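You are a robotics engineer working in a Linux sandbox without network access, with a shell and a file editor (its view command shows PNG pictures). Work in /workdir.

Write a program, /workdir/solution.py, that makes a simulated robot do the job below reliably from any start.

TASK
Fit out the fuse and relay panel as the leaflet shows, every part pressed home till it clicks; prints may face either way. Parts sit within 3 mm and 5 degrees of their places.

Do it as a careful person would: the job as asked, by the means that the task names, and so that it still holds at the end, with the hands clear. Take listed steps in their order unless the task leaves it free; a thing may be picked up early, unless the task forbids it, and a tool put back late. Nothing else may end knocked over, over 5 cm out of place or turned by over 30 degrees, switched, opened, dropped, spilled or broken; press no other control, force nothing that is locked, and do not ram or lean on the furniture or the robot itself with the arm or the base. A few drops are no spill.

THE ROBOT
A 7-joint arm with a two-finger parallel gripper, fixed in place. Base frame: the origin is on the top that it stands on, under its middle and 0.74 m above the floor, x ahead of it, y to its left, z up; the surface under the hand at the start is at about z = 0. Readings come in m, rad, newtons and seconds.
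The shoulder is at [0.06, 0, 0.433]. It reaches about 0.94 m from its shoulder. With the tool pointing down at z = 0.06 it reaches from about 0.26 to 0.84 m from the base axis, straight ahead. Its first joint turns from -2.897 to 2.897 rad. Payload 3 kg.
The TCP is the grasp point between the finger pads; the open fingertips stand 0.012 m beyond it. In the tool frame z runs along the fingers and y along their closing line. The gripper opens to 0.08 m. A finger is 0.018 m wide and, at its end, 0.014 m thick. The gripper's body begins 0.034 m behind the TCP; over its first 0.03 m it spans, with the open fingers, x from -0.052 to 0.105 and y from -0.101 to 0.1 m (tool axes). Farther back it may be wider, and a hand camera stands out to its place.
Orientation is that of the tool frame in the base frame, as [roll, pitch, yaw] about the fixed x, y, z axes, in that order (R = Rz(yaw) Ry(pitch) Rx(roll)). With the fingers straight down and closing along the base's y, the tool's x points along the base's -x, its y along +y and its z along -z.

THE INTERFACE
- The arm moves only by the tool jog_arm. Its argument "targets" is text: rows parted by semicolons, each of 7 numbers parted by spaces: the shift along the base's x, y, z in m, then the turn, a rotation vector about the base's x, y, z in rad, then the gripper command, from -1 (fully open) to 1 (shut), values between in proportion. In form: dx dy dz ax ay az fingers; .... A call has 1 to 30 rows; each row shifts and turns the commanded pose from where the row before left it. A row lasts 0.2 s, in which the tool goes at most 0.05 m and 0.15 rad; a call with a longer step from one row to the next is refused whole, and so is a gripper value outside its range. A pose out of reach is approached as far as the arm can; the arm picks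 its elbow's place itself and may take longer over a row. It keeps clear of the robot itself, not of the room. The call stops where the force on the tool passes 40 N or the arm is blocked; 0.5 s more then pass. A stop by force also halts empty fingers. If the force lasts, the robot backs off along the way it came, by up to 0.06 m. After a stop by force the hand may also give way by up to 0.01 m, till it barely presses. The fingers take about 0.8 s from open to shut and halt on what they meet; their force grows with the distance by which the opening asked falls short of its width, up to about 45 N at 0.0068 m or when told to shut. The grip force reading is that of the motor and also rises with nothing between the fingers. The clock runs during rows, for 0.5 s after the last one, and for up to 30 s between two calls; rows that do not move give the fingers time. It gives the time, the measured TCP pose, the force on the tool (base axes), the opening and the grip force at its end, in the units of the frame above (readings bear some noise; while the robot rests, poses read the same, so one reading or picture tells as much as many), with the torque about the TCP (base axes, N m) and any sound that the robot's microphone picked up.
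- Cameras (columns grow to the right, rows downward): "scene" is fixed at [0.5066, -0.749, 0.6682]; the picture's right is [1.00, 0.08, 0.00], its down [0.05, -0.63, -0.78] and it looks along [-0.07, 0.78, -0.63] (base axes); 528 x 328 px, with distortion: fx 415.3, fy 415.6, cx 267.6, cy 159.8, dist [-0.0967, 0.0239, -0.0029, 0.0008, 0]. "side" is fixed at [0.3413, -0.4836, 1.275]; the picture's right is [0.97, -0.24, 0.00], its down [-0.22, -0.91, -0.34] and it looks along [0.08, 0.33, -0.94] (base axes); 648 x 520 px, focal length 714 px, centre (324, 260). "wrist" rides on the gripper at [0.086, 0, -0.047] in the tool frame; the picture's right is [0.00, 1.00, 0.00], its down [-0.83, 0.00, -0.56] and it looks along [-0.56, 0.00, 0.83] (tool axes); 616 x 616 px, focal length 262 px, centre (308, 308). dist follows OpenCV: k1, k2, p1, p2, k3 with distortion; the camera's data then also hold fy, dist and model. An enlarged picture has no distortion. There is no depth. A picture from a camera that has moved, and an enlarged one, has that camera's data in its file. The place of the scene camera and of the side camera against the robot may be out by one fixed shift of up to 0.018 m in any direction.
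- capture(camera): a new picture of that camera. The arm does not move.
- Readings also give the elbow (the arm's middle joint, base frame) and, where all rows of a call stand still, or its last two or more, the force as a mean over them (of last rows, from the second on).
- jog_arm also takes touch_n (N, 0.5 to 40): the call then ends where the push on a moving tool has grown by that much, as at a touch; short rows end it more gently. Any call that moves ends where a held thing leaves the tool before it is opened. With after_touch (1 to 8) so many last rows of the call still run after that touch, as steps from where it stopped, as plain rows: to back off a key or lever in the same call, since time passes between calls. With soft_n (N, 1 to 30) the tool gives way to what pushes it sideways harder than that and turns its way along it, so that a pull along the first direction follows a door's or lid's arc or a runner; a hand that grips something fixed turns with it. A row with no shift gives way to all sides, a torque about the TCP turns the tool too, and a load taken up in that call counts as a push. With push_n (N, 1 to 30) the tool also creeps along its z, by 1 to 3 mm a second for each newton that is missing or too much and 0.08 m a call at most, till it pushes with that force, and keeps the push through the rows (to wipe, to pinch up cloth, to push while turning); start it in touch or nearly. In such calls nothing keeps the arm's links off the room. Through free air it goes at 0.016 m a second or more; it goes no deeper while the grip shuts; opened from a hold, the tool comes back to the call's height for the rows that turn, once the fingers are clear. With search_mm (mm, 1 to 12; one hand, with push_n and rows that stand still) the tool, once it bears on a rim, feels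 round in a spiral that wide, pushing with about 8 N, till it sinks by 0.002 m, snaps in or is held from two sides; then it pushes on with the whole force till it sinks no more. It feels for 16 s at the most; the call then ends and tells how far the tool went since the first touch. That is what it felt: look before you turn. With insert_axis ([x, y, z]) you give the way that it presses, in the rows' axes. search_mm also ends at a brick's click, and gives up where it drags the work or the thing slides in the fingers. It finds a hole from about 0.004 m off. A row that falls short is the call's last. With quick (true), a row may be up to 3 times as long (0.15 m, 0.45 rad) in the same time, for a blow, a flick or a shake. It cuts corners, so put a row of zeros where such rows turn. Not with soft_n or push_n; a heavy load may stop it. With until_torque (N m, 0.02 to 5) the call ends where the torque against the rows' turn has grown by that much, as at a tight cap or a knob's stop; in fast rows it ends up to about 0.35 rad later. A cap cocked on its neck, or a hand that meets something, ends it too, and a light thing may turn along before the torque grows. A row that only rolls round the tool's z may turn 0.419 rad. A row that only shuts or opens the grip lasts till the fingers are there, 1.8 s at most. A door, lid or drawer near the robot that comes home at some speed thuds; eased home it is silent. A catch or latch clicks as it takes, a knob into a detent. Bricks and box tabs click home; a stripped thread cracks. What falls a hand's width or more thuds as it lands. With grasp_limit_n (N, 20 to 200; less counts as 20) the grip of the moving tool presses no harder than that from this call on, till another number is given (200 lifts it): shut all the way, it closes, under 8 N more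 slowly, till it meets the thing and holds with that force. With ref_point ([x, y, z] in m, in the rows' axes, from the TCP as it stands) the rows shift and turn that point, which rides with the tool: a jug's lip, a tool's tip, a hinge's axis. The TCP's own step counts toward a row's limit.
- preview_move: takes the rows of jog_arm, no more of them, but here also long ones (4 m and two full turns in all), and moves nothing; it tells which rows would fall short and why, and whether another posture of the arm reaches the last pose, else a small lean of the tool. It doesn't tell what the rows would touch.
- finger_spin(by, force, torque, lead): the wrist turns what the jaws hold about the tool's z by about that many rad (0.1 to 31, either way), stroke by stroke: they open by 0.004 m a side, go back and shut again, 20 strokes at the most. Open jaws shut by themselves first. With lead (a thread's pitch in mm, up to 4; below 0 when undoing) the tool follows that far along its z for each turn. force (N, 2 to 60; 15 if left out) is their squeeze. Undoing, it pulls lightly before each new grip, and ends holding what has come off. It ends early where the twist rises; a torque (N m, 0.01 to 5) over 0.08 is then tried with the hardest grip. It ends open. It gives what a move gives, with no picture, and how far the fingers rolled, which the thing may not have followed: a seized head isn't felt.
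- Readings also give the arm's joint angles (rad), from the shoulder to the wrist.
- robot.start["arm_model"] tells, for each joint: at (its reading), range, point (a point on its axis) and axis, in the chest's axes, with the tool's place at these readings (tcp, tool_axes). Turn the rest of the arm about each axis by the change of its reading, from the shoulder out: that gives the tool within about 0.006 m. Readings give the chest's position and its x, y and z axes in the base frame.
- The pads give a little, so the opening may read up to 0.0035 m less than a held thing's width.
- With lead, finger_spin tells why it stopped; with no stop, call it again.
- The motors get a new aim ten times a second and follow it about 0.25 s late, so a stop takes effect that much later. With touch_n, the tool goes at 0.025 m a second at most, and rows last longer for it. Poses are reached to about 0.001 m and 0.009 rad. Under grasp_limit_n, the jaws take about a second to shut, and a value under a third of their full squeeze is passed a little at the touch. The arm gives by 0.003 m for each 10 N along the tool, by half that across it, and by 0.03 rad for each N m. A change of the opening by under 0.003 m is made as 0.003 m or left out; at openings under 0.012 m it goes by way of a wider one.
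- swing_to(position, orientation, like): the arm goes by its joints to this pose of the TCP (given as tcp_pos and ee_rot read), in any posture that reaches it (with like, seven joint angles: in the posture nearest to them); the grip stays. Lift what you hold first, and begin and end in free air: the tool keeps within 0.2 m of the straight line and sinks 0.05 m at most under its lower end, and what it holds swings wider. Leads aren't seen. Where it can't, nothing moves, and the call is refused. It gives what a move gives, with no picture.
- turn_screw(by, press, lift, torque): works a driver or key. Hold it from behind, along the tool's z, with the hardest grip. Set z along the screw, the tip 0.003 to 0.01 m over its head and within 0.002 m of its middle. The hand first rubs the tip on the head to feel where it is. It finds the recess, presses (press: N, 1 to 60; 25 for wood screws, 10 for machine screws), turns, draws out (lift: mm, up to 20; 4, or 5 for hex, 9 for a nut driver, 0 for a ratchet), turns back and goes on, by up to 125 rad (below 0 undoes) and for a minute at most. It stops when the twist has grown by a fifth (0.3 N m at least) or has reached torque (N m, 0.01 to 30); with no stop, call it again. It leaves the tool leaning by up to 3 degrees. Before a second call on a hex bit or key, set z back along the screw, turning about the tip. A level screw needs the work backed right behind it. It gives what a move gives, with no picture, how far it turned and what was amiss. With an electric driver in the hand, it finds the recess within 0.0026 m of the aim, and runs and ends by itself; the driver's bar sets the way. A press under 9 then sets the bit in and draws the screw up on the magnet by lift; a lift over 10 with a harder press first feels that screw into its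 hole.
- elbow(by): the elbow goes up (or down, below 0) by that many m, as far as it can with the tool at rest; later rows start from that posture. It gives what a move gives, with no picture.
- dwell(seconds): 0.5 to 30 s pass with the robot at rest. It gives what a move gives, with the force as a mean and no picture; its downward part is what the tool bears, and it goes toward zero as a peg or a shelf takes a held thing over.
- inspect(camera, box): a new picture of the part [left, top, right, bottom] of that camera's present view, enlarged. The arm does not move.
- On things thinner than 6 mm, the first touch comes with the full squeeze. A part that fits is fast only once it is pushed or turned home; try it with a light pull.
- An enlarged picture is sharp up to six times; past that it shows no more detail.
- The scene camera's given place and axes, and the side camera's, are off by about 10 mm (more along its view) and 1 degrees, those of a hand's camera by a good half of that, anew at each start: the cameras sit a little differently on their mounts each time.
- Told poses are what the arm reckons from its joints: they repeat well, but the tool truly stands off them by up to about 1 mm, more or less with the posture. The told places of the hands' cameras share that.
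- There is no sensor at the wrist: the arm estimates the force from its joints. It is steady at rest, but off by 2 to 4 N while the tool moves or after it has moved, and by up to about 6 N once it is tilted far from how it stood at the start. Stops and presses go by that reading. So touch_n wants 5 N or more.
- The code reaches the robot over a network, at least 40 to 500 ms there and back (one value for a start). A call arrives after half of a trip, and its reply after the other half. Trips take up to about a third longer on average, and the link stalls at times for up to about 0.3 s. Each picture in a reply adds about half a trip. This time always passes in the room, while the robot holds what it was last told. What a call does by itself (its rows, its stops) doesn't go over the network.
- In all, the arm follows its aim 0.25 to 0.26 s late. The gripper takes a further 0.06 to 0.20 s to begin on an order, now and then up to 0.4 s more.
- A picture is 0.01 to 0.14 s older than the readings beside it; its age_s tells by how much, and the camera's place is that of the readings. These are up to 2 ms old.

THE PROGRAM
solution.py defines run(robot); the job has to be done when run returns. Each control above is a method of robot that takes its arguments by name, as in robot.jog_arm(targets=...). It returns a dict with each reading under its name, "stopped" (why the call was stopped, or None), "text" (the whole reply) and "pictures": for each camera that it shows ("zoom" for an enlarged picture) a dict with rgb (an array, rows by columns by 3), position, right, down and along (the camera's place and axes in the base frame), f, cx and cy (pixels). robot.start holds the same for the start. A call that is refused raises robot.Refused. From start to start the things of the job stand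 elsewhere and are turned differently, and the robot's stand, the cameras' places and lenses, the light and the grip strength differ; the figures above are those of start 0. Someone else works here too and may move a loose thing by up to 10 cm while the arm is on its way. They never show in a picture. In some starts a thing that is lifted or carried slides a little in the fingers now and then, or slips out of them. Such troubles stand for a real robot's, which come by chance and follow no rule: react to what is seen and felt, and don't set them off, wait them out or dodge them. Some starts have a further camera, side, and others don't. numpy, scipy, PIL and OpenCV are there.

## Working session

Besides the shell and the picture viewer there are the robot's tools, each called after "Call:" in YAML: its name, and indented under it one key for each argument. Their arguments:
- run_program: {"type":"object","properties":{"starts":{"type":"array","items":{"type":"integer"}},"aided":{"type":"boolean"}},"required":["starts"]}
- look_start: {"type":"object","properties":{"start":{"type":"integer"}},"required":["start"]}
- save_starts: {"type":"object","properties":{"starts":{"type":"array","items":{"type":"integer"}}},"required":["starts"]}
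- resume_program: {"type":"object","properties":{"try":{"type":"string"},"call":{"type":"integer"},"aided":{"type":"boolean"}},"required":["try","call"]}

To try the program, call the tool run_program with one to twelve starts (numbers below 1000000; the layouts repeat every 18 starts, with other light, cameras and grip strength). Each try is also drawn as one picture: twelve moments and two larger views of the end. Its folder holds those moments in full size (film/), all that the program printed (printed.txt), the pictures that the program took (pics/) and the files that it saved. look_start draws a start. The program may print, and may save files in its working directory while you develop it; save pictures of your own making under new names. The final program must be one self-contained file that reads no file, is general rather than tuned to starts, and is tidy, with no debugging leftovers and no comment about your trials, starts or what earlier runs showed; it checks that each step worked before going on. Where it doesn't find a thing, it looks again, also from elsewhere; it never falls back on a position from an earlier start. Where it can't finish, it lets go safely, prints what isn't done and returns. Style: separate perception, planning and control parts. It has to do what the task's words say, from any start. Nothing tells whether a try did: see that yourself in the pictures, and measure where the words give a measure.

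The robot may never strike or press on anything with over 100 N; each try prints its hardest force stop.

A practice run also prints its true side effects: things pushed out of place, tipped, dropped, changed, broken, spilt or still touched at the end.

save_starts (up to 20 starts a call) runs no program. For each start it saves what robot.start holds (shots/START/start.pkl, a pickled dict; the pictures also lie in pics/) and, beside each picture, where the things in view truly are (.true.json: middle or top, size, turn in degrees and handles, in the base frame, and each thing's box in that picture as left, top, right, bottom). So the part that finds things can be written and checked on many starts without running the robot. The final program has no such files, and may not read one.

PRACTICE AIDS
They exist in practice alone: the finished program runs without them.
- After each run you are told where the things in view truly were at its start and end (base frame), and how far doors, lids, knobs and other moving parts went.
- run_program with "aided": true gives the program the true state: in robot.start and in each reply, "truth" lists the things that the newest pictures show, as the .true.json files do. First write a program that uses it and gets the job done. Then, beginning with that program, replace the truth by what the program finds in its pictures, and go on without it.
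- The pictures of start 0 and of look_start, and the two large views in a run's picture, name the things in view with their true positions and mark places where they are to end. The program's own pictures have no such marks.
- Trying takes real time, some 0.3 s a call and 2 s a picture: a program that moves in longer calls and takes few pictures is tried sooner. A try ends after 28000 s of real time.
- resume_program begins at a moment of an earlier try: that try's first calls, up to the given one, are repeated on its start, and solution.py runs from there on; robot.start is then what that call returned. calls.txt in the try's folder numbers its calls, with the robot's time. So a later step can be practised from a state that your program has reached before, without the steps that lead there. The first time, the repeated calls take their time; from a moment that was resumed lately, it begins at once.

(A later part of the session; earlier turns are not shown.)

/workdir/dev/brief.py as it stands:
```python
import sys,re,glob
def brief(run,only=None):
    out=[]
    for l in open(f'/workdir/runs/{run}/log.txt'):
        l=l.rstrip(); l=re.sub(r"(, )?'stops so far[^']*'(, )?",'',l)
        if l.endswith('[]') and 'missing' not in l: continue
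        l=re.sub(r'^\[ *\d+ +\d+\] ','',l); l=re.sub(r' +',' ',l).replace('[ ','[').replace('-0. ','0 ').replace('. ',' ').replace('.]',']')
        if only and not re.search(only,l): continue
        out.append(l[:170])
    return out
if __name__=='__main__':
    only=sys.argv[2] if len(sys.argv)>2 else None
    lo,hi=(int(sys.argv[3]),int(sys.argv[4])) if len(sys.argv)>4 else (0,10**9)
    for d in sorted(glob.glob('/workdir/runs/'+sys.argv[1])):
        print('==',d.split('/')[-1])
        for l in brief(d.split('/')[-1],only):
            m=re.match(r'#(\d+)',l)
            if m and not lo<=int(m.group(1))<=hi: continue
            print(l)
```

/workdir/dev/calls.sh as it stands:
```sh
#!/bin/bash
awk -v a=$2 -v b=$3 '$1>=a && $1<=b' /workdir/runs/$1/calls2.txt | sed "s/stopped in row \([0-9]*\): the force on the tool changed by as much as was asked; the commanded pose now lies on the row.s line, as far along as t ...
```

Call:
run_program:
  starts: [1048,1049,1050,1051,1052,1053,1054,1055,1056,1057]

```text
start 1048: the program ran to its end; ended at 2097 s after 968 calls; force stops 0; side effects: none; picture: runs/042_start1048/film.png
truly, at the start (base frame, m): five amp fuse middle [0.6, 0.18, 0.002], turned -161.0 degrees; ten amp fuse middle [0.797, -0.11, 0.002], turned 39.0 degrees; twenty amp fuse middle [0.653, 0.088, 0.002], turned 167.0 degrees; fifteen amp fuse middle [0.883, 0.108, 0.002], turned 67.0 degrees; seven and a half amp fuse middle [0.725, -0.104, 0.002], turned 52.0 degrees; thirty amp fuse middle [0.726, 0.121, 0.002], turned -127.0 degrees; starter relay middle [0.278, 0.137, 0.01], turned -67.0 degrees; lamp relay middle [0.542, 0.079, 0.01], turned -72.0 degrees; flasher unit middle [0.193, 0.007, 0.013], turned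 -77.0 degrees; ignition unit middle [0.655, -0.109, 0.016], turned 8.0 degrees; diode block middle [0.555, 0.112, 0.007], turned -14.0 degrees; test port bung middle [0.231, 0.119, 0.009], turned 50.0 degrees; fuse cover middle [0.87, -0.088, 0.016], turned -80.0 degrees
truly, at the end (base frame, m): five amp fuse middle [0.623, -0.008, 0.04], turned 0.0 degrees; ten amp fuse middle [0.604, -0.007, 0.04], turned 0.0 degrees; twenty amp fuse middle [0.585, -0.008, 0.04], turned 0.0 degrees; fifteen amp fuse middle [0.566, -0.007, 0.04], turned 0.0 degrees; seven and a half amp fuse middle [0.547, -0.007, 0.04], turned 180.0 degrees; thirty amp fuse middle [0.528, -0.007, 0.04], turned 180.0 degrees; starter relay middle [0.622, -0.058, 0.044], turned -179.0 degrees; lamp relay middle [0.585, -0.058, 0.044], turned -180.0 degrees; flasher unit middle [0.544, -0.058, 0.047], turned 0.0 degrees; ignition unit middle [0.491, -0.058, 0.051], turned 179.0 degrees; diode block middle [0.498, -0.01, 0.043], turned 179.0 degrees; test port bung middle [0.471, -0.01, 0.036], turned 139.0 degrees; fuse cover middle [0.575, -0.007, 0.044], turned -179.0 degrees; leaflet middle [0.614, -0.292, 0.133], turned -176.0 degrees; fuse parts board middle [0.79, 0.0, 0.009], turned 180.0 degrees; relay parts board middle [0.31, 0.0, 0.01], turned 180.0 degrees
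Every part is pressed home.

start 1049: the program ran to its end; ended at 2715 s after 1677 calls; force stops 2, the hardest at 40 N; side effects: none; picture: runs/042_start1049/film.png
truly, at the start (base frame, m): five amp fuse middle [0.417, 0.107, 0.002], turned -93.0 degrees; ten amp fuse middle [0.353, 0.153, 0.002], turned 63.0 degrees; twenty amp fuse middle [0.286, 0.344, 0.002], turned -125.0 degrees; fifteen amp fuse middle [0.211, 0.356, 0.002], turned -163.0 degrees; seven and a half amp fuse middle [0.341, 0.207, 0.01], turned -125.0 degrees; thirty amp fuse middle [0.152, 0.121, 0.002], turned 180.0 degrees; starter relay middle [0.586, 0.24, 0.012], turned 63.0 degrees; lamp relay middle [0.552, 0.365, 0.01], turned -145.0 degrees; flasher unit middle [0.604, 0.133, 0.013], turned 2.0 degrees; ignition unit middle [0.439, 0.149, 0.011], turned -172.0 degrees; diode block middle [0.776, 0.423, 0.007], turned 153.0 degrees; test port bung middle [0.672, 0.356, 0.009], turned -112.0 degrees; fuse cover middle [0.351, 0.022, 0.01], turned 23.0 degrees
truly, at the end (base frame, m): five amp fuse middle [0.377, 0.258, 0.039], turned 180.0 degrees; ten amp fuse middle [0.396, 0.256, 0.039], turned -180.0 degrees; twenty amp fuse middle [0.415, 0.258, 0.039], turned 180.0 degrees; fifteen amp fuse middle [0.434, 0.258, 0.039], turned 0.0 degrees; seven and a half amp fuse middle [0.453, 0.258, 0.039], turned 0.0 degrees; thirty amp fuse middle [0.156, 0.027, 0.002], turned 81.0 degrees; starter relay middle [0.378, 0.308, 0.044], turned -180.0 degrees; lamp relay middle [0.417, 0.308, 0.044], turned 180.0 degrees; flasher unit middle [0.456, 0.308, 0.047], turned 0.0 degrees; ignition unit middle [0.509, 0.308, 0.051], turned 180.0 degrees;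 diode block middle [0.502, 0.26, 0.043], turned -179.0 degrees; test port bung middle [0.529, 0.26, 0.036], turned -19.0 degrees; fuse cover middle [0.351, 0.022, 0.01], turned 23.0 degrees; fuse parts board middle [0.21, 0.25, 0.009], turned 0.0 degrees
The 30 A fuse is left out for now: there is no room to take the 30 A fuse.
The 30 A fuse is left out for now: there is no room to take the 30 A fuse.
Not fitted: 30 A fuse, fuse cover.

start 1050: the program ran to its end; ended at 1574 s after 936 calls; force stops 1, the hardest at 40 N; side effects: none; picture: runs/042_start1050/film.png
truly, at the start (base frame, m): five amp fuse middle [0.346, 0.255, 0.002], turned 12.0 degrees; ten amp fuse middle [0.3, -0.001, 0.002], turned -56.0 degrees; twenty amp fuse middle [0.392, 0.182, 0.002], turned 159.0 degrees; fifteen amp fuse middle [0.488, 0.11, 0.002], turned 7.0 degrees; seven and a half amp fuse middle [0.432, 0.042, 0.006], turned 142.0 degrees; thirty amp fuse middle [0.365, -0.09, 0.002], turned 78.0 degrees; starter relay middle [0.744, -0.341, 0.01], turned -68.0 degrees; lamp relay middle [0.569, -0.188, 0.013], turned 83.0 degrees; flasher unit middle [0.551, -0.254, 0.013], turned -126.0 degrees; ignition unit middle [0.679, -0.078, 0.011], turned -138.0 degrees; diode block middle [0.551, -0.381, 0.007], turned 161.0 degrees; test port bung middle [0.651, -0.391, 0.009], turned 31.0 degrees; fuse cover middle [0.578, 0.004, 0.015], turned 144.0 degrees; leaflet middle [0.632, 0.201, 0.133], turned -47.0 degrees; fuse parts board middle [0.325, 0.099, 0.009], turned -45.0 degrees; relay parts board middle [0.665, -0.24, 0.01], turned -45.0 degrees
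truly, at the end (base frame, m): five amp fuse middle [0.449, -0.014, 0.039], turned 135.0 degrees; ten amp fuse middle [0.462, -0.027, 0.039], turned 135.0 degrees; twenty amp fuse middle [0.476, -0.041, 0.039], turned 135.0 degrees; fifteen amp fuse middle [0.489, -0.054, 0.039], turned -45.0 degrees; seven and a half amp fuse middle [0.503, -0.067, 0.039], turned -45.0 degrees; thirty amp fuse middle [0.516, -0.081, 0.04], turned -45.0 degrees; starter relay middle [0.485, 0.021, 0.044], turned 135.0 degrees; lamp relay middle [0.512, -0.005, 0.044], turned -45.0 degrees; flasher unit middle [0.54, -0.034, 0.047], turned -45.0 degrees; ignition unit middle [0.578, -0.071, 0.051], turned 135.0 degrees; diode block middle [0.539, -0.1, 0.043], turned 135.0 degrees; test port bung middle [0.558, -0.12, 0.036], turned -65.0 degrees; fuse cover middle [0.482, -0.048, 0.044], turned 135.0 degrees; relay parts board middle [0.665, -0.24, 0.01], turned -45.0 degrees; leaflet middle [0.632, 0.201, 0.133], turned -47.0 degrees; fuse parts board middle [0.325, 0.099, 0.009], turned -45.0 degrees
Every part is pressed home.

start 1051: the program ran to its end; ended at 2796 s after 1786 calls; force stops 2, the hardest at 40 N; side effects: none; picture: runs/042_start1051/film.png
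truly, at the start (base frame, m): five amp fuse middle [0.526, 0.414, 0.002], turned -141.0 degrees; ten amp fuse middle [0.433, 0.178, 0.002], turned 3.0 degrees; twenty amp fuse middle [0.148, 0.227, 0.002], turned 147.0 degrees; fifteen amp fuse middle [0.382, 0.093, 0.002], turned -152.0 degrees; seven and a half amp fuse middle [0.31, 0.286, 0.01], turned 37.0 degrees; thirty amp fuse middle [0.234, 0.462, 0.002], turned -136.0 degrees; starter relay middle [0.704, 0.115, 0.014], turned -176.0 degrees; lamp relay middle [0.574, 0.415, 0.01], turned -177.0 degrees; flasher unit middle [0.75, 0.419, 0.013], turned 97.0 degrees; ignition unit middle [0.744, 0.343, 0.023], turned -98.0 degrees; diode block middle [0.858, 0.237, 0.013], turned 66.0 degrees; test port bung middle [0.814, 0.364, 0.009], turned -122.0 degrees; fuse cover middle [0.386, 0.467, 0.01], turned 173.0 degrees; fuse parts board middle [0.271, 0.302, 0.009], turned 1.0 degrees
truly, at the end (base frame, m): five amp fuse middle [0.427, 0.307, 0.04], turned 180.0 degrees; ten amp fuse middle [0.446, 0.307, 0.04], turned 180.0 degrees; twenty amp fuse middle [0.465, 0.307, 0.04], turned 180.0 degrees; fifteen amp fuse middle [0.476, 0.307, 0.043], turned 0.0 degrees; seven and a half amp fuse middle [0.503, 0.308, 0.039], turned 0.0 degrees; thirty amp fuse middle [0.522, 0.308, 0.039], turned 0.0 degrees; starter relay middle [0.429, 0.358, 0.044], turned 180.0 degrees; lamp relay middle [0.467, 0.358, 0.044], turned 0.0 degrees; flasher unit middle [0.506, 0.358, 0.047], turned 0.0 degrees; ignition unit middle [0.559, 0.358, 0.051], turned -180.0 degrees; diode block middle [0.552, 0.31, 0.043], turned 180.0 degrees; test port bung middle [0.579, 0.31, 0.037], turned 49.0 degrees; fuse cover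 middle [0.386, 0.467, 0.01], turned 173.0 degrees; relay parts board middle [0.762, 0.221, 0.01], turned 31.0 degrees; fuse parts board middle [0.271, 0.302, 0.009], turned 1.0 degrees; leaflet middle [0.451, 0.618, 0.133], turned 0.0 degrees
The 15 A fuse is left out for now: there is no room to take the 15 A fuse.
The 15 A fuse is left out for now: there is no room to take the 15 A fuse.
Not fitted: 15 A fuse, fuse cover.

start 1052: the program ran to its end; ended at 1453 s after 854 calls; force stops 2, the hardest at 40 N; side effects: none; picture: runs/042_start1052/film.png
truly, at the start (base frame, m): five amp fuse middle [0.248, -0.046, 0.002], turned 94.0 degrees; ten amp fuse middle [0.158, -0.337, 0.002], turned -160.0 degrees; twenty amp fuse middle [0.067, -0.267, 0.002], turned -65.0 degrees; fifteen amp fuse middle [0.129, -0.416, 0.002], turned -116.0 degrees; seven and a half amp fuse middle [0.37, -0.279, 0.002], turned -19.0 degrees; thirty amp fuse middle [0.116, -0.319, 0.002], turned 104.0 degrees; starter relay middle [0.371, -0.718, 0.01], turned -127.0 degrees; lamp relay middle [0.177, -0.541, 0.015], turned -172.0 degrees; flasher unit middle [0.258, -0.687, 0.017], turned -22.0 degrees; ignition unit middle [0.244, -0.794, 0.011], turned 80.0 degrees; diode block middle [0.168, -0.738, 0.007], turned 117.0 degrees; test port bung middle [0.169, -0.489, 0.009], turned 118.0 degrees; fuse cover middle [0.421, -0.137, 0.01], turned 118.0 degrees; relay parts board middle [0.145, -0.637, 0.01], turned -55.0 degrees
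truly, at the end (base frame, m): five amp fuse middle [0.257, -0.327, 0.04], turned 90.0 degrees; ten amp fuse middle [0.257, -0.346, 0.04], turned 90.0 degrees; twenty amp fuse middle [0.257, -0.365, 0.04], turned 90.0 degrees; fifteen amp fuse middle [0.257, -0.384, 0.04], turned -90.0 degrees; seven and a half amp fuse middle [0.257, -0.403, 0.04], turned -90.0 degrees; thirty amp fuse middle [0.257, -0.422, 0.04], turned -90.0 degrees; starter relay middle [0.308, -0.328, 0.044], turned 90.0 degrees; lamp relay middle [0.308, -0.366, 0.044], turned 90.0 degrees; flasher unit middle [0.308, -0.406, 0.047], turned -90.0 degrees; ignition unit middle [0.308, -0.459, 0.051], turned 90.0 degrees; diode block middle [0.26, -0.452, 0.043], turned 90.0 degrees; test port bung middle [0.26, -0.479, 0.036], turned -131.0 degrees; fuse cover middle [0.257, -0.374, 0.044], turned 90.0 degrees; leaflet middle [0.54, -0.449, 0.133], turned -90.0 degrees; relay parts board middle [0.145, -0.636, 0.01], turned -55.0 degrees; fuse parts board middle [0.25, -0.16, 0.009], turned -90.0 degrees
Every part is pressed home.

start 1053: the program ran to its end; ended at 1400 s after 822 calls; force stops 1, the hardest at 40 N; side effects: none; picture: runs/042_start1053/film.png
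truly, at the start (base frame, m): five amp fuse middle [0.422, -0.004, 0.002], turned -57.0 degrees; ten amp fuse middle [0.315, -0.155, 0.002], turned 98.0 degrees; twenty amp fuse middle [0.42, -0.246, 0.002], turned -71.0 degrees; fifteen amp fuse middle [0.293, -0.076, 0.002], turned 143.0 degrees; seven and a half amp fuse middle [0.463, 0.031, 0.002], turned 38.0 degrees; thirty amp fuse middle [0.533, -0.036, 0.01], turned 21.0 degrees; starter relay middle [0.732, -0.307, 0.018], turned 69.0 degrees; lamp relay middle [0.518, -0.234, 0.01], turned -147.0 degrees; flasher unit middle [0.762, -0.262, 0.017], turned 119.0 degrees; ignition unit middle [0.45, -0.189, 0.015], turned 176.0 degrees; diode block middle [0.598, -0.1, 0.01], turned 128.0 degrees; test port bung middle [0.636, -0.449, 0.009], turned -64.0 degrees; fuse cover middle [0.296, 0.201, 0.016], turned 107.0 degrees
truly, at the end (base frame, m): five amp fuse middle [0.448, -0.085, 0.04], turned 135.0 degrees; ten amp fuse middle [0.462, -0.098, 0.04], turned 135.0 degrees; twenty amp fuse middle [0.475, -0.112, 0.04], turned 135.0 degrees; fifteen amp fuse middle [0.489, -0.125, 0.04], turned -45.0 degrees; seven and a half amp fuse middle [0.503, -0.138, 0.039], turned -45.0 degrees; thirty amp fuse middle [0.516, -0.152, 0.04], turned -45.0 degrees; starter relay middle [0.486, -0.05, 0.044], turned 135.0 degrees; lamp relay middle [0.512, -0.077, 0.044], turned 135.0 degrees; flasher unit middle [0.54, -0.105, 0.047], turned -45.0 degrees; ignition unit middle [0.578, -0.142, 0.051], turned 135.0 degrees; diode block middle [0.539, -0.171, 0.043], turned 134.0 degrees; test port bung middle [0.558, -0.19, 0.036], turned -12.0 degrees; fuse cover middle [0.482, -0.118, 0.044], turned -45.0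 degrees; leaflet middle [0.636, 0.103, 0.133], turned -54.0 degrees; relay parts board middle [0.706, -0.341, 0.01], turned -34.0 degrees; fuse parts board middle [0.324, 0.073, 0.009], turned -45.0 degrees
Every part is pressed home.

start 1054: the program ran to its end; ended at 2858 s after 1569 calls; force stops 0; side effects: none; picture: runs/042_start1054/film.png
truly, at the start (base frame, m): five amp fuse middle [0.536, 0.254, 0.002], turned -152.0 degrees; ten amp fuse middle [0.392, 0.333, 0.01], turned -79.0 degrees; twenty amp fuse middle [0.246, 0.301, 0.01], turned -157.0 degrees; fifteen amp fuse middle [0.304, 0.372, 0.002], turned -147.0 degrees; seven and a half amp fuse middle [0.294, 0.317, 0.01], turned -37.0 degrees; thirty amp fuse middle [0.469, 0.4, 0.006], turned 88.0 degrees; starter relay middle [0.684, 0.286, 0.01], turned 38.0 degrees; lamp relay middle [0.82, 0.181, 0.018], turned -142.0 degrees; flasher unit middle [0.882, 0.161, 0.021], turned -36.0 degrees; ignition unit middle [0.464, 0.209, 0.011], turned 75.0 degrees; diode block middle [0.74, 0.385, 0.007], turned -111.0 degrees; test port bung middle [0.564, 0.444, 0.009], turned 75.0 degrees; fuse cover middle [0.59, 0.164, 0.01], turned -127.0 degrees; fuse parts board middle [0.318, 0.272, 0.009], turned 0.0 degrees; freeze spray can middle [0.05, 0.66, 0.103], turned 8.0 degrees; leaflet middle [0.549, 0.603, 0.133], turned 6.0 degrees
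truly, at the end (base frame, m): five amp fuse middle [0.477, 0.308, 0.039], turned 180.0 degrees; ten amp fuse middle [0.496, 0.308, 0.04], turned 180.0 degrees; twenty amp fuse middle [0.515, 0.308, 0.04], turned 180.0 degrees; fifteen amp fuse middle [0.534, 0.308, 0.039], turned 0.0 degrees; seven and a half amp fuse middle [0.553, 0.308, 0.04], turned 0.0 degrees; thirty amp fuse middle [0.499, 0.487, 0.002], turned -155.0 degrees; starter relay middle [0.479, 0.358, 0.044], turned 180.0 degrees; lamp relay middle [0.516, 0.358, 0.044], turned 180.0 degrees; flasher unit middle [0.556, 0.358, 0.047], turned 0.0 degrees; ignition unit middle [0.609, 0.358, 0.051], turned 180.0 degrees; diode block middle [0.602, 0.31, 0.043], turned 179.0 degrees; test port bung middle [0.629, 0.31, 0.037], turned -17.0 degrees; fuse cover middle [0.59, 0.164, 0.01], turned -127.0 degrees; leaflet middle [0.549, 0.603, 0.133], turned 6.0 degrees; fuse parts board middle [0.318, 0.273, 0.009], turned 0.0 degrees; relay parts board middle [0.795, 0.211, 0.01], turned 5.0 degrees
The 30 A fuse is left out for now: the 30 A fuse is not where it was.
The 30 A fuse is left out for now: there is no room to take the 30 A fuse.
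Not fitted: 30 A fuse, fuse cover.

start 1055: the program ran to its end; ended at 1770 s after 864 calls; force stops 1, the hardest at 40 N; side effects: none; picture: runs/042_start1055/film.png
truly, at the start (base frame, m): five amp fuse middle [0.593, 0.395, 0.002], turned -62.0 degrees; ten amp fuse middle [0.286, 0.174, 0.002], turned -103.0 degrees; twenty amp fuse middle [0.408, 0.386, 0.002], turned -16.0 degrees; fifteen amp fuse middle [0.158, 0.323, 0.01], turned -63.0 degrees; seven and a half amp fuse middle [0.583, 0.13, 0.002], turned 127.0 degrees; thirty amp fuse middle [0.547, 0.4, 0.002], turned -88.0 degrees; starter relay middle [0.607, 0.361, 0.012], turned 28.0 degrees; lamp relay middle [0.522, 0.136, 0.01], turned -37.0 degrees; flasher unit middle [0.818, 0.274, 0.013], turned 119.0 degrees; ignition unit middle [0.666, 0.119, 0.011], turned -124.0 degrees; diode block middle [0.668, 0.005, 0.007], turned -29.0 degrees; test port bung middle [0.683, 0.348, 0.009], turned 14.0 degrees; fuse cover middle [0.224, 0.403, 0.015], turned 153.0 degrees; fuse parts board middle [0.232, 0.309, 0.009], turned -8.0 degrees; leaflet middle [0.527, 0.552, 0.133], turned 5.0 degrees; freeze spray can middle [0.0, 0.61, 0.103], turned 8.0 degrees
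truly, at the end (base frame, m): five amp fuse middle [0.427, 0.258, 0.039], turned -180.0 degrees; ten amp fuse middle [0.446, 0.256, 0.04], turned 180.0 degrees; twenty amp fuse middle [0.465, 0.257, 0.04], turned 180.0 degrees; fifteen amp fuse middle [0.484, 0.258, 0.039], turned 0.0 degrees; seven and a half amp fuse middle [0.503, 0.258, 0.04], turned 0.0 degrees; thirty amp fuse middle [0.522, 0.258, 0.039], turned 0.0 degrees; starter relay middle [0.429, 0.308, 0.044], turned 180.0 degrees; lamp relay middle [0.466, 0.308, 0.044], turned 180.0 degrees; flasher unit middle [0.506, 0.308, 0.047], turned 0.0 degrees; ignition unit middle [0.559, 0.308, 0.051], turned -180.0 degrees; diode block middle [0.552, 0.26, 0.043], turned -179.0 degrees; test port bung middle [0.579, 0.26, 0.037], turned 4.0 degrees; fuse cover middle [0.475, 0.257, 0.044], turned 180.0 degrees; leaflet middle [0.527, 0.552, 0.133], turned 5.0 degrees; relay parts board middle [0.712, 0.238, 0.01], turned 0.0 degrees; fuse parts board middle [0.232, 0.309, 0.009], turned -8.0 degrees
Every part is pressed home.

start 1056: the program ran to its end; ended at 1378 s after 876 calls; force stops 1, the hardest at 40 N; side effects: none; picture: runs/042_start1056/film.png
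truly, at the start (base frame, m): five amp fuse middle [0.198, -0.29, 0.002], turned 30.0 degrees; ten amp fuse middle [0.47, -0.134, 0.002], turned 54.0 degrees; twenty amp fuse middle [0.416, -0.357, 0.002], turned 177.0 degrees; fifteen amp fuse middle [0.2, -0.202, 0.002], turned -78.0 degrees; seven and a half amp fuse middle [0.41, -0.097, 0.002], turned -78.0 degrees; thirty amp fuse middle [0.439, -0.268, 0.002], turned -117.0 degrees; starter relay middle [0.363, -0.685, 0.018], turned 81.0 degrees; lamp relay middle [0.27, -0.541, 0.01], turned 66.0 degrees; flasher unit middle [0.17, -0.386, 0.013], turned -59.0 degrees; ignition unit middle [0.225, -0.417, 0.011], turned 77.0 degrees; diode block middle [0.44, -0.654, 0.007], turned 27.0 degrees; test port bung middle [0.165, -0.706, 0.009], turned 41.0 degrees; fuse cover middle [0.31, -0.04, 0.015], turned -134.0 degrees; fuse parts board middle [0.3, -0.16, 0.009], turned -90.0 degrees; leaflet middle [0.601, -0.412, 0.133], turned -95.0 degrees; relay parts board middle [0.309, -0.657, 0.01], turned -105.0 degrees
truly, at the end (base frame, m): five amp fuse middle [0.307, -0.327, 0.04], turned 90.0 degrees; ten amp fuse middle [0.308, -0.346, 0.039], turned 90.0 degrees; twenty amp fuse middle [0.307, -0.365, 0.04], turned -90.0 degrees; fifteen amp fuse middle [0.308, -0.384, 0.039], turned -90.0 degrees; seven and a half amp fuse middle [0.308, -0.403, 0.039], turned -90.0 degrees; thirty amp fuse middle [0.308, -0.422, 0.039], turned -90.0 degrees; starter relay middle [0.358, -0.328, 0.044], turned -90.0 degrees; lamp relay middle [0.358, -0.366, 0.044], turned -90.0 degrees; flasher unit middle [0.358, -0.406, 0.047], turned -90.0 degrees; ignition unit middle [0.358, -0.459, 0.051], turned 91.0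 degrees; diode block middle [0.31, -0.452, 0.043], turned 91.0 degrees; test port bung middle [0.31, -0.479, 0.037], turned -86.0 degrees; fuse cover middle [0.307, -0.374, 0.044], turned 90.0 degrees; leaflet middle [0.601, -0.412, 0.133], turned -95.0 degrees; relay parts board middle [0.309, -0.657, 0.01], turned -105.0 degrees; fuse parts board middle [0.3, -0.16, 0.009], turned -90.0 degrees
Every part is pressed home.

start 1057: the program ran to its end; ended at 2461 s after 1648 calls; force stops 0; side effects: none; picture: runs/042_start1057/film.png
truly, at the start (base frame, m): five amp fuse middle [0.278, 0.217, 0.002], turned 81.0 degrees; ten amp fuse middle [0.313, 0.164, 0.002], turned -161.0 degrees; twenty amp fuse middle [0.393, 0.149, 0.002], turned -112.0 degrees; fifteen amp fuse middle [0.334, 0.215, 0.002], turned -32.0 degrees; thirty amp fuse middle [0.425, 0.225, 0.002], turned -40.0 degrees; starter relay middle [0.758, 0.376, 0.014], turned -159.0 degrees; lamp relay middle [0.731, 0.181, 0.01], turned -139.0 degrees; flasher unit middle [0.639, 0.159, 0.013], turned 14.0 degrees; ignition unit middle [0.576, 0.445, 0.015], turned 51.0 degrees; diode block middle [0.527, 0.323, 0.007], turned 42.0 degrees; test port bung middle [0.456, 0.156, 0.009], turned 9.0 degrees; fuse cover middle [0.34, 0.456, 0.01], turned 29.0 degrees; fuse parts board middle [0.16, 0.3, 0.009], turned 0.0 degrees; leaflet middle [0.399, 0.614, 0.133], turned 1.0 degrees; relay parts board middle [0.661, 0.364, 0.01], turned 12.0 degrees
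truly, at the end (base frame, m): five amp fuse middle [0.327, 0.307, 0.04], turned -180.0 degrees; ten amp fuse middle [0.346, 0.306, 0.04], turned -180.0 degrees; twenty amp fuse middle [0.365, 0.307, 0.04], turned 180.0 degrees; fifteen amp fuse middle [0.384, 0.307, 0.04], turned 0.0 degrees; seven and a half amp fuse middle [0.403, 0.307, 0.04], turned 0.0 degrees; thirty amp fuse middle [0.422, 0.307, 0.04], turned 0.0 degrees; starter relay middle [0.839, 0.401, 0.012], turned 164.0 degrees; lamp relay middle [0.367, 0.358, 0.044], turned 0.0 degrees; flasher unit middle [0.406, 0.358, 0.047], turned 0.0 degrees; ignition unit middle [0.459, 0.358, 0.051], turned -180.0 degrees; diode block middle [0.452, 0.31, 0.043], turned -180.0 degrees; test port bung middle [0.479, 0.31, 0.036], turned -19.0 degrees; fuse cover middle [0.374, 0.307, 0.044], turned -180.0 degrees; relay parts board middle [0.661, 0.365, 0.01], turned 12.0 degrees; terminal wax tin middle [0.92, 0.65, 0.04], turned -14.0 degrees; leaflet middle [0.399, 0.614, 0.133], turned 1.0 degrees
The starter relay is left out for now: there is no room to take the starter relay.
The starter relay is left out for now: there is no room to take the starter relay.
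Not fitted: starter relay.
```

```bash
cd /workdir/dev; python3 brief.py '042_start1049' '30 A|DOUBT|stock|slid|set down' | head -40; python3 brief.py '042_start1057' 'starter|DOUBT|stock|slid|TROUBLE' | head -24
```

```text
== 042_start1049
#63 stock 2 missing [] off []
#104 set down [100 -200 2.3]
#240 set down [100 -200 2.3]
#330 stock 2 missing [] off []
#353 set down [150 -200 2.3]
#417 set down [100 -200 2.3]
#482 set down [100 -240 2.3]
#526 examine 30 A fuse True 0.53 [-295 -159.2 2.3] [0 1 0.04]
#526 slide 30 A fuse lean 50 [110 20 0]
#533 slid to [-281 -159.2 2.3]
#539 examine 30 A fuse True 0.56 [-277 -157.8 2.3] [0 1 0.04]
#539 take 30 A fuse FIT cost 3.5 lean 50->38 closing [1 0 -0] [0 12.7 14.5]
#554 examine 30 A fuse False 0.02 [-277.3 -157.8 2.3] [0 1 0.04]
#592 stock 2 missing [] off []
#599 examine 30 A fuse True 0.61 [-294.4 -256.2 2.3] [0 1 0.04]
#599 make_ready TROUBLE there is no room to take the 30 A fuse
#605 examine 30 A fuse True 0.60 [-294.6 -256.2 2.3] [0 1 0.04]
#605 make_ready TROUBLE there is no room to take the 30 A fuse
#611 examine 30 A fuse True 0.61 [-294.5 -256.3 2.3] [0 1 0.04]
#611 make_ready TROUBLE there is no room to take the 30 A fuse
#611 DOUBT 30 A fuse
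#648 stock 2 missing [] off []
#666 examine 30 A fuse False 0.23 [334.5 155.3 2 ] [0.01 0.9 -0.44]
#682 examine 30 A fuse False 0.24 [323.2 142.1 46.8] [-0.27 0.95 0.14]
#698 examine 30 A fuse False 0.22 [326.5 147.4 36.1] [-0.15 0.92 -0.36]
#706 examine 30 A fuse True 0.64 [-294.8 -256.5 2.3] [0 1 0.04]
#706 make_ready TROUBLE there is no room to take the 30 A fuse
#712 examine 30 A fuse True 0.60 [-294.7 -256.4 2.3] [0 1 0.04]
#712 make_ready TROUBLE there is no room to take the 30 A fuse
#718 examine 30 A fuse True 0.57 [-294.5 -256.5 2.3] [0 1 0.04]
#718 make_ready TROUBLE there is no room to take the 30 A fuse
#724 examine 30 A fuse True 0.48 [-294.7 -256.5 2.3] [0 1 0.04]
#724 make_ready TROUBLE there is no room to take the 30 A fuse
#724 DOUBT 30 A fuse
#761 stock 2 missing [] off []
#780 examine 30 A fuse False 0.27 [317.5 140.4 49.9] [-0.05 -0.07 1 ]
#795 examine 30 A fuse False 0.22 [334.4 155.6 1.5] [-0.03 0.92 -0.4 ]
#811 examine 30 A fuse False 0.28 [329.1 138 42.2] [-0.16 0.01 -0.99]
#819 examine 30 A fuse True 0.64 [-294.9 -256.5 2.3] [0 1 0.04]
== 042_start1057
#56 stock 2 missing [] off []
#109 sight TROUBLE the 10 A fuse is not where it was
#157 stock 2 missing [] off []
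#239 stock 2 missing [] off []
#518 examine starter relay True 0.38 [357 48.8 14.6] [0.42 0.91 -0.01]
#518 take starter relay move cost 3.9 lean 15->40 closing [0 0 -1] [2.3 5.7 9.5]
#527 take TROUBLE the starter relay slipped
#537 examine starter relay False 0.08 [357.1 48.1 14.6] [0.42 0.91 -0.01]
#577 stock 2 missing [] off []
#587 examine starter relay True 0.40 [435.7 67.1 12 ] [-1 0 -0]
#587 make_ready TROUBLE there is no room to take the starter relay
#596 examine starter relay True 0.42 [435.5 67.3 12 ] [-1 0 -0]
#596 make_ready TROUBLE there is no room to take the starter relay
#605 examine starter relay True 0.44 [435.5 67.3 12 ] [-1 0 0]
#605 make_ready TROUBLE there is no room to take the starter relay
#605 DOUBT starter relay
#643 stock 2 missing [] off []
#650 examine starter relay False 0.10 [245.2 -175.4 58.2] [-1 0.01 0.01]
#666 examine starter relay False 0.15 [-67.3 51.3 56.6] [-0.02 -0.02 -1 ]
#682 examine starter relay False 0.18 [37.7 51.4 48.4] [0.05 -0.03 -1 ]
#694 examine starter relay True 0.44 [435.2 67.3 12 ] [-1 0 0]
#694 make_ready TROUBLE there is no room to take the starter relay
#703 examine starter relay True 0.45 [435.1 67.2 12 ] [-1 0 0]
```

```bash
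cd /workdir/dev; python3 brief.py '042_start1051' '.' 230 520 | cut -c1-200 | head -70; python3 brief.py '042*' 'ASTRAY|BAD' | cut -c1-160
```

```text
== 042_start1051
#235 DONE 5 A fuse
#235 press 0.5 F18c
#243 review 20 A f 0.67 [0.1 0.1 1 ] 1; 10 A f 0.40 [0.2 0.2 1.2] 1; 5 A fu 0.72 [0.7 0.2 1.3] 0
#251 examine 15 A fuse True 0.73 [-115.3 -235 2.3] [0 1 0.04]
#251 take 15 A fuse FIT cost 3.1 lean 52->36 closing [1 0 -0] [0 12.7 13 ]
#255 sight 0.95 [-0.2 -0.4 0 ] -0.0
#256 down 0.7 [-1.2 0 0.3 -0.1 0 -0.1]
#258 took 18.4 of 19.1
#262 panel [-0.4 -0.2 -0.2 0 0 0 ]
#264 held False [0.1 0 -0.2] [0.4 -0.1 0.1]
#265 enter [-0.8 -0.4 0.5] F11
#272 DONE 15 A fuse
#272 press 0.6 F16c
#280 review 20 A f 0.61 [0.1 0.2 1.1] 4; 10 A f 0.49 [0.2 0.1 1.3] 3; 5 A fu 0.67 [0.6 0.2 1 ] 1; 15 A f 0.50 [0.7 0.1 0.6] 2
#289 examine 7.5 A fuse True 0.86 [-192.9 -46 10.3] [0 1 0.04]
#289 take 7.5 A fuse move cost 3.4 lean 0->0 closing [1 0 0] [0 10.1 14.4]
#294 sight 0.79 [-0.2 -0.3 0 ] 0.2
#295 down 0.5 [0.5 -0.2 0.8 0 0.2 -0.1]
#297 took 18.6 of 21.1
#301 jog_arm ['stopped in row 13: the force on the tool passed its limit at 40 N (the readings are from after the stop); the ']
#303 set down [100 -200 2.3]
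#311 examine 7.5 A fuse True 0.81 [103.2 -200.8 2.3] [0 1 0.04]
#311 take 7.5 A fuse FIT cost 3.1 lean 52->36 closing [1 0 -0] [0 12.7 13 ]
#316 sight 0.87 [-0.3 -0.2 0 ] 0.0
#317 down 0.8 [-0.6 -0.3 1 0.1 -0.1 0.2]
#319 took 18.4 of 19.1
#323 panel [-0.3 -0.2 0 0 0 0 ]
#325 held False [0.2 -1.9 -1.3] [-4.1 -0.1 0 ]
#327 jog_arm ['the tool went since the first touch: [0.0005, 0.0031, -0.0043]']
#328 enter ![-0.8 0.2 4 ] F0 S[-1.1 -3.5 -0.2] F8 [-1.1 -3.5 -0.2] F16
#335 press TROUBLE the 7.5 A fuse did not go home
#335 press -5.5 F0
#343 examine 7.5 A fuse True 0.80 [-2 -20 37.3] [0 1 0.04]
#343 take 7.5 A fuse move cost 2.6 lean 0->0 closing [1 0 0] [0 12.5 9.5]
#347 sight 0.51 [2.8 -0.6 0 ] -0.7
#348 down 0.0 [0.3 -0.6 -0.6 0 0.2 -0.2]
#350 jog_arm ['heard: pop']
#350 took 18.1 of 19.1
#356 set down [0 -160 2.3]
#365 examine 7.5 A fuse True 0.80 [-0.3 -158.3 2.3] [0 1 0.04]
#365 take 7.5 A fuse FIT cost 3.1 lean 52->36 closing [1 0 -0] [0 12.7 13 ]
#370 sight 0.76 [0 -0.1 0 ] 0.0
#371 down 0.8 [-1.4 0.6 0 -0.1 -0.1 0.1]
#373 took 18.1 of 19.1
#374 swing_to ['heard: thud', 'stopped: the held thing left the tool; the commanded pose is now the measured one']
#374 travel TROUBLE a swing was stopped
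#383 examine 7.5 A fuse False 0.08 [-0.3 -158.4 2.3] [0 1 0.04]
#423 stock 2 missing [] off []
#431 examine 7.5 A fuse True 0.80 [36.9 -124.1 2.3] [0 1 0.04]
#431 take 7.5 A fuse move cost 4.1 lean 0->2 closing [0 0 -1] [-0.4 11.1 3 ]
#436 sight 0.75 [0.2 -0.4 0 ] -0.2
#437 down 0.7 [-0.2 -0.3 1.4 0 0 -0.3]
#439 took 18.4 of 19.1
#441 swing_to ['heard: thud', 'stopped: the held thing left the tool; the commanded pose is now the measured one']
#441 travel TROUBLE a swing was stopped
#451 examine 7.5 A fuse False 0.02 [37.1 -124.5 2.3] [0 1 0.04]
#491 stock 2 missing [] off []
#499 examine 7.5 A fuse True 0.83 [-56.9 -174.4 2.3] [0 1 0.04]
#499 take 7.5 A fuse FIT cost 3.1 lean 52->36 closing [1 0 0] [0 12.7 13 ]
#505 sight 0.89 [0.2 -0.4 0 ] -0.1
#506 down 0.8 [-1.3 -0.1 0.2 0.1 0 0 ]
#508 took 18.1 of 19.1
#512 panel [-0.7 -0.1 0 0 0.1 0 ]
#514 enter [-0.2 -0.2 1.1] F11
end 1786 354492
== 042_start1048
== 042_start1049
== 042_start1050
== 042_start1051
#537 review ASTRAY ['15 A fuse'] 20 A f 0.50 [-0.1 0.4 1.6] 2; 10 A f 0.35 [0.1 0.3 1.3] 3; 5 A fu 0.66 [0.5 0.1 1.2] 2; BAD 15 A f 0.23 [0.8 6.2 -1.4] 19; 7.5 
#557 review ASTRAY ['15 A fuse'] BAD 15 A f 0.09 [1.6 2.4 -3.7] 1; BAD 15 A f 0.10 [-1 2 -4.2] 9
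== 042_start1052
== 042_start1053
== 042_start1054
== 042_start1055
== 042_start1056
== 042_start1057
```

```bash
cd /workdir/dev; python3 brief.py '042_start1054' '30 A|DOUBT|stock|slid|TROUBLE' | head -70
```

```text
== 042_start1054
#67 stock 2 missing [] off []
#334 examine 30 A fuse True 0.45 [-83.9 70.2 6.6] [0.49 0.87 0.06]
#334 take 30 A fuse move cost 4.6 lean 30->3 closing [0 0 1] [-1.5 11.3 3 ]
#342 travel TROUBLE a swing was stopped
#349 examine 30 A fuse False 0.13 [-84 70.5 6.6] [0.49 0.87 0.06]
#388 stock 2 missing [] off []
#395 examine 30 A fuse True 0.65 [-48.7 158.6 2.3] [0 1 0.04]
#395 slide 30 A fuse lean 46 [-180 -60 0]
#400 sight TROUBLE the 30 A fuse is not where it was
#409 examine 30 A fuse True 0.62 [-48.6 158.4 2.3] [0 1 0.04]
#409 slide 30 A fuse lean 42 [-180 -60 0]
#412 sight TROUBLE the 30 A fuse is not where it was
#421 examine 30 A fuse True 0.64 [-48.5 158.4 2.3] [0 1 0.04]
#421 slide 30 A fuse lean 46 [-180 -60 0]
#425 sight TROUBLE the 30 A fuse is not where it was
#426 DOUBT 30 A fuse
#467 stock 2 missing [] off []
#475 examine 30 A fuse False 0.15 [310.7 -169.4 41.8] [0.07 -0.04 -1 ]
#490 examine 30 A fuse False 0.30 [190.9 62.1 18.8] [0.05 0.04 1 ]
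#499 examine 30 A fuse False 0.17 [95 -23.3 38.8] [-0.04 0.32 -0.95]
#506 examine 30 A fuse True 0.65 [-48.7 158.4 2.3] [0 1 0.04]
#506 slide 30 A fuse lean 46 [-180 -60 0]
#511 sight TROUBLE the 30 A fuse is not where it was
#520 examine 30 A fuse True 0.56 [-48.8 158.5 2.3] [0 1 0.04]
#520 slide 30 A fuse lean 46 [-180 -60 0]
#524 sight TROUBLE the 30 A fuse is not where it was
#533 examine 30 A fuse True 0.65 [-48.7 158.4 2.3] [0 1 0.04]
#533 slide 30 A fuse lean 42 [-180 -60 0]
#536 sight TROUBLE the 30 A fuse is not where it was
#545 examine 30 A fuse True 0.62 [-48.7 158.4 2.3] [0 1 0.04]
#545 slide 30 A fuse lean 46 [-180 -60 0]
#549 sight TROUBLE the 30 A fuse is not where it was
#550 DOUBT 30 A fuse
#591 stock 2 missing [] off []
#606 examine 30 A fuse False 0.21 [311.3 -169.4 42.4] [0.12 -0.02 -0.99]
#622 examine 30 A fuse False 0.30 [191.5 54.5 10.9] [-0.02 0.97 -0.24]
#630 examine 30 A fuse False 0.15 [341 -162.7 47.9] [-0.05 0.43 -0.9 ]
#638 examine 30 A fuse True 0.62 [-48.6 158.6 2.3] [0 1 0.04]
#638 slide 30 A fuse lean 42 [-180 -60 0]
#642 sight TROUBLE the 30 A fuse is not where it was
#651 examine 30 A fuse True 0.63 [-48.8 158.4 2.3] [0 1 0.04]
#651 slide 30 A fuse lean 46 [-180 -60 0]
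#655 sight TROUBLE the 30 A fuse is not where it was
#664 examine 30 A fuse True 0.59 [-48.5 158.3 2.3] [0 1 0.04]
#664 slide 30 A fuse lean 46 [-180 -60 0]
#668 sight TROUBLE the 30 A fuse is not where it was
#677 examine 30 A fuse True 0.62 [-48.7 158.3 2.3] [0 1 0.04]
#677 slide 30 A fuse lean 42 [-180 -60 0]
#680 sight TROUBLE the 30 A fuse is not where it was
#681 DOUBT 30 A fuse
#722 stock 2 missing [] off []
#737 examine 30 A fuse False 0.20 [310.8 -169.2 42.8] [0.13 -0.03 -0.99]
#754 examine 30 A fuse False 0.27 [191.2 62.4 21.3] [0.05 0.05 1 ]
#762 examine 30 A fuse False 0.16 [340.7 -162.4 48.3] [-0.05 0.44 -0.9 ]
#770 examine 30 A fuse True 0.55 [-48.6 158.8 2.3] [0 1 0.04]
#770 slide 30 A fuse lean 46 [-180 -60 0]
#775 sight TROUBLE the 30 A fuse is not where it was
#784 examine 30 A fuse True 0.62 [-48.6 158.4 2.3] [0 1 0.04]
#784 slide 30 A fuse lean 46 [-180 -60 0]
#788 sight TROUBLE the 30 A fuse is not where it was
#1197 examine 30 A fuse True 0.66 [-48.6 158.6 2.3] [0 1 0.04]
#1197 make_ready TROUBLE there is no room to take the 30 A fuse
#1206 examine 30 A fuse True 0.64 [-48.6 158.6 2.3] [0 1 0.04]
#1206 make_ready TROUBLE there is no room to take the 30 A fuse
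#1215 examine 30 A fuse True 0.64 [-48.7 158.5 2.3] [0 1 0.04]
#1215 make_ready TROUBLE there is no room to take the 30 A fuse
#1215 DOUBT 30 A fuse
#1256 stock 2 missing [] off []
#1271 examine 30 A fuse False 0.25 [49.2 -16.7 71.1] [-0.02 0.95 -0.31]
```

```bash
cd /workdir/dev; bash calls.sh 042_start1057 519 527 230; echo; bash calls.sh 042_start1051 324 351 200 | grep -v inspect; python3 brief.py '042_start1051' '.' 514 640 | cut -c1-220 | head -30
```

```text
519 818.0 {'0 0 0 0 0 0 -0.100109 x1', 'grasp_limit_n': 200} [0.6955, 0.4261, 0.1622] [3.098, -0.327, -0.524] F [1.2, 0.5, 0.2] w 0.0444 0.1 q [0.641, 1.0, 0.003, 1.246, -0.431, 0.853, -1.688] 0 []
520 819.7 swing_to {} [0.7241, 0.4061, 0.1437] [3.11, -0.234, -0.063] F [0.4, 0.6, -0.7] w 0.0444 0.0 q [0.552, 1.037, 0.026, 1.248, -0.288, 0.703, -2.306] [0.57, 1.04, -0.0, 1.24, -0.25, 0.71, -2.32] []
521 821.3 swing_to {} [0.7587, 0.377, 0.1309] [3.136, -0.26, 0.37] F [-0.3, 1.4, -0.3] w 0.0444 0.0 q [0.476, 1.082, 0.03, 1.232, -0.115, 0.571, -2.936] [0.51, 1.08, -0.01, 1.24, -0.07, 0.57, -2.96] []
522 823.1 {'0.000039 -0.000101 -0.010833 0 0 0 -0.100109 x6'} [0.7588, 0.3765, 0.0665] [3.135, -0.262, 0.368] F [-0.3, 1.0, 0.4] w 0.0444 0.0 q [0.473, 1.244, 0.033, 1.11, -0.133, 0.534, -2.923] 0 []
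524 826.8 {'0.000030 -0.000107 -0.004444 0 0 0.001491 -0.100109 x14', 'touch_n': 6} [0.7582, 0.3753, 0.0216] [3.127, -0.265, 0.388] F [1.4, 1.4, 0.1] w 0.0444 0.0 q [0.471, 1.372, 0.038, 0.991, -0.147, 0.52, -2.934] 0 []
525 828.4 {'0 0 0 0 0 0 1.000000 x1', 'grasp_limit_n': 20} [0.7581, 0.3752, 0.0212] [3.131, -0.263, 0.386] F [1.6, 1.4, -1.0] w 0.0365 20.2 q [0.469, 1.374, 0.04, 0.991, -0.147, 0.52, -2.936] 0 []
526 830.6 {'-0.000018 0.000047 0.005000 0 0 0 1.000000 x7'} [0.7577, 0.3775, 0.1286] [3.133, -0.264, 0.379] F [0.5, 0.6, -0.9] w 0.0178 0.0 q [0.475, 1.086, 0.033, 1.236, -0.126, 0.562, -2.936] 0 ['stopped in row 7: the held thing
527 832.2 {'-0.000018 0.000047 0.005000 0 0 0 1.000000 x4'} [0.7577, 0.3764, 0.1311] [3.133, -0.264, 0.37] F [0.7, 0.4, -0.9] w 0.0 13.5 q [0.473, 1.079, 0.035, 1.243, -0.129, 0.564, -2.923] 0 []

324 520.6 {'-0.000278 -0.000043 -0.014106 0.000050 0.000356 -0.000085 1.000000 x5'} [0.5148, 0.3069, 0.0928] [-3.139, 0.623, 0.002] F [-0.8, 0.8, 0.9] w 0.0181 30.6 q [0.461, 0.855, 0.051, 1.681, 0.27
326 524.5 {'0 0 -0.004843 0 0 0 1.000000 x16', 'touch_n': 16} [0.5153, 0.3065, 0.0567] [-3.138, 0.628, 0.003] F [-2.3, 0.7, 0.5] w 0.0181 29.9 q [0.471, 0.942, 0.038, 1.628, 0.283, 1.15, -2.836] 0 ["S
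327 541.7 {'0 0 0 0 0 0 1.0 x1', 'push_n': 10, 'search_mm': 2.5, 'insert_axis': [0, 0, -1]} [0.5156, 0.3102, 0.0525] [3.142, 0.628, 0.024] F [-4.5, -0.3, 7.9] w 0.0181 29.8 q [0.435, 0.962, 0.089, 1.6
328 543.1 {'0 0 0 0 0 0 1.000000 x4', 'touch_n': 16} [0.5156, 0.3102, 0.0525] [-3.141, 0.627, 0.01] F [-6.3, 0.1, 15.6] w 0.0181 29.7 q [0.431, 0.96, 0.091, 1.614, 0.229, 1.143, -2.805] 0 []
329 544.9 {'0 0 0 0 0 0 0.422500 x1', 'grasp_limit_n': 200} [0.5147, 0.31, 0.0526] [-3.141, 0.627, 0.012] F [-1.2, 0.7, -0.5] w 0.0232 0.4 q [0.429, 0.958, 0.093, 1.618, 0.227, 1.141, -2.805] 0 []
330 546.9 {'0 0 0.005000 0 0 0 0.422500 x7'} [0.5163, 0.306, 0.1612] [-3.142, 0.613, -0.016] F [-0.9, 1.4, -1.6] w 0.0232 0.2 q [0.394, 0.709, 0.119, 1.744, 0.225, 1.244, -2.754] 0 []
331 548.1 {'0 0 0 0 0 0 1.000000 x1', 'grasp_limit_n': 200} [0.517, 0.3054, 0.1617] [-3.142, 0.613, -0.016] F [-1.5, 1.5, -1.5] w 0.0 22.2 q [0.393, 0.71, 0.119, 1.742, 0.223, 1.246, -2.754] 0 []
332 549.9 swing_to {} [0.5033, 0.3065, 0.1727] [3.14, 0.0, -0.005] F [0.2, 1.3, -1.2] w 0.0 23.2 q [0.586, 0.428, 0.016, 2.251, -0.017, 0.464, -2.52] [0.61, 0.43, 0.0, 2.25, -0.0, 0.46, -2.54] []
333 551.5 {'0 0 -0.016300 0 0 0 1.000000 x5'} [0.503, 0.3068, 0.0906] [3.138, 0.004, -0.003] F [-0.9, 1.0, 0.4] w 0.0 23.3 q [0.604, 0.637, 0.002, 2.19, -0.005, 0.318, -2.527] 0 []
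334 555.7 {'0 0 -0.004080 0 0 0 1.000000 x18', 'touch_n': 36} [0.5039, 0.307, 0.0552] [3.14, 0.002, -0.005] F [0.3, 0.3, 0.5] w 0.0 22.2 q [0.597, 0.735, 0.005, 2.145, -0.017, 0.265, -2.519] 0 []
335 558.0 {'0 0 0.003750 0 0 0 1.000000 x9'} [0.5031, 0.306, 0.1719] [-3.142, 0.0, -0.004] F [-1.0, 0.1, -0.5] w 0.0 22.4 q [0.593, 0.428, 0.01, 2.253, -0.01, 0.461, -2.527] 0 []
336 559.4 swing_to {} [0.5095, 0.2854, 0.208] [-3.054, 0.209, -0.501] F [-1.5, 0.4, 1.1] w 0.0 22.5 q [0.438, 0.346, 0.091, 2.25, 0.342, 0.609, -2.395] [0.51, 0.35, 0.02, 2.25, 0.37, 0.62, -2.41] []
338 561.8 swing_to {} [0.5039, 0.2778, 0.1961] [3.002, 0.262, -1.846] F [-0.6, 1.0, -1.1] w 0.0 22.3 q [0.693, 0.34, -0.147, 2.321, 0.738, 0.499, -1.415] [0.75, 0.34, -0.21, 2.32, 0.76, 0.51, -1.43] [
339 563.9 swing_to {} [0.5048, 0.255, 0.2004] [2.803, 0.094, 3.115] F [1.4, 1.8, -0.3] w 0.0 22.5 q [1.014, 0.332, -0.445, 2.393, 1.159, 0.391, -0.459] [1.07, 0.34, -0.5, 2.39, 1.18, 0.41, -0.47] []
341 565.7 swing_to {} [0.5128, 0.3545, 0.1951] [2.927, -0.054, -2.532] F [-2.3, 0.5, -0.1] w 0.0 22.9 q [0.96, 0.499, -0.339, 2.058, 0.576, 0.742, -0.403] [0.96, 0.5, -0.34, 2.06, 0.58, 0.74, -0.41] [
342 567.2 swing_to {} [0.5341, 0.3716, 0.1921] [-3.117, -0.351, -2.096] F [-0.5, 1.6, -1.3] w 0.0 22.2 q [0.92, 0.67, -0.25, 1.721, 0.016, 1.089, -0.361] [0.9, 0.67, -0.23, 1.72, 0.0, 1.09, -0.35] []
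344 570.3 {'0 0 0 0 0 0 0.347500 x1', 'grasp_limit_n': 200} [0.5339, 0.3717, 0.192] [-3.117, -0.349, -2.098] F [-0.4, 1.6, -1.3] w 0.0259 0.1 q [0.922, 0.67, -0.25, 1.723, 0.017, 1.087, -0.361] 0 []
345 572.4 swing_to {} [0.5012, 0.3093, 0.1605] [3.14, 0.0, 3.138] F [-0.6, 0.4, 0.4] w 0.0259 0.2 q [0.604, 0.457, 0.007, 2.248, -0.002, 0.436, 0.616] [0.61, 0.46, 0.0, 2.25, -0.0, 0.44, 0.61] []
346 574.1 {'0 0 -0.010833 0 0 0 0.347500 x6'} [0.5011, 0.3098, 0.0952] [3.141, -0.003, 3.14] F [-0.2, 1.6, 1.1] w 0.0259 0.0 q [0.606, 0.627, 0.005, 2.194, -0.003, 0.323, 0.616] 0 []
348 577.7 {'0.000312 -0.000073 -0.004444 0 0 -0.001276 0.347500 x14', 'touch_n': 6} [0.5036, 0.3087, 0.0506] [3.142, -0.004, 3.131] F [0.5, 1.3, 1.0] w 0.0259 0.1 q [0.602, 0.749, 0.003, 2.136, -0.002
349 578.7 {'0 0 0 0 0 0 1.000000 x1', 'grasp_limit_n': 200} [0.5036, 0.3087, 0.0506] [3.142, -0.004, 3.131] F [0.5, 1.3, 1.0] w 0.0181 29.9 q [0.602, 0.749, 0.003, 2.136, -0.002, 0.258, 0.618] 0 []
350 580.7 {'0 0 0.005000 0 0 0 1.000000 x7'} [0.5, 0.3091, 0.1607] [3.14, 0.0, 3.14] F [0.2, 0.8, -0.1] w 0.0181 29.9 q [0.606, 0.454, 0.005, 2.251, -0.002, 0.435, 0.614] 0 ['heard: pop']
351 582.2 swing_to {} [0.5048, 0.2394, 0.1412] [-3.14, -0.005, 2.361] F [-0.3, 2.3, 0.4] w 0.0181 29.6 q [0.571, 0.449, -0.065, 2.351, 0.098, 0.349, 1.201] [0.57, 0.45, -0.06, 2.35, 0.11, 0.35, 1.19] 
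== 042_start1051
#514 enter [-0.2 -0.2 1.1] F11
#521 DONE 7.5 A fuse
#521 press 0.4 F16c
#537 review ASTRAY ['15 A fuse'] 20 A f 0.50 [-0.1 0.4 1.6] 2; 10 A f 0.35 [0.1 0.3 1.3] 3; 5 A fu 0.66 [0.5 0.1 1.2] 2; BAD 15 A f 0.23 [0.8 6.2 -1.4] 19; 7.5 A 0.46 [0.
#541 press TROUBLE the 15 A fuse did not go home
#541 press -3.4 F5cccccc
#557 review ASTRAY ['15 A fuse'] BAD 15 A f 0.09 [1.6 2.4 -3.7] 1; BAD 15 A f 0.10 [-1 2 -4.2] 9
#566 examine 15 A fuse True 0.63 [-26.6 -22 45.3] [-0.01 0.83 0.56]
#566 make_ready TROUBLE there is no room to take the 15 A fuse
#574 examine 15 A fuse True 0.60 [-26.6 -22.3 45.4] [-0.01 0.83 0.56]
#574 make_ready TROUBLE there is no room to take the 15 A fuse
#582 examine 15 A fuse True 0.58 [-26.5 -22.1 45 ] [-0.02 0.83 0.56]
#582 make_ready TROUBLE there is no room to take the 15 A fuse
#582 DOUBT 15 A fuse
#620 stock 2 missing [] off []
#636 examine 15 A fuse False 0.34 [236.6 35.3 53.6] [-0.08 -0.08 0.99]
end 1786 354492
```

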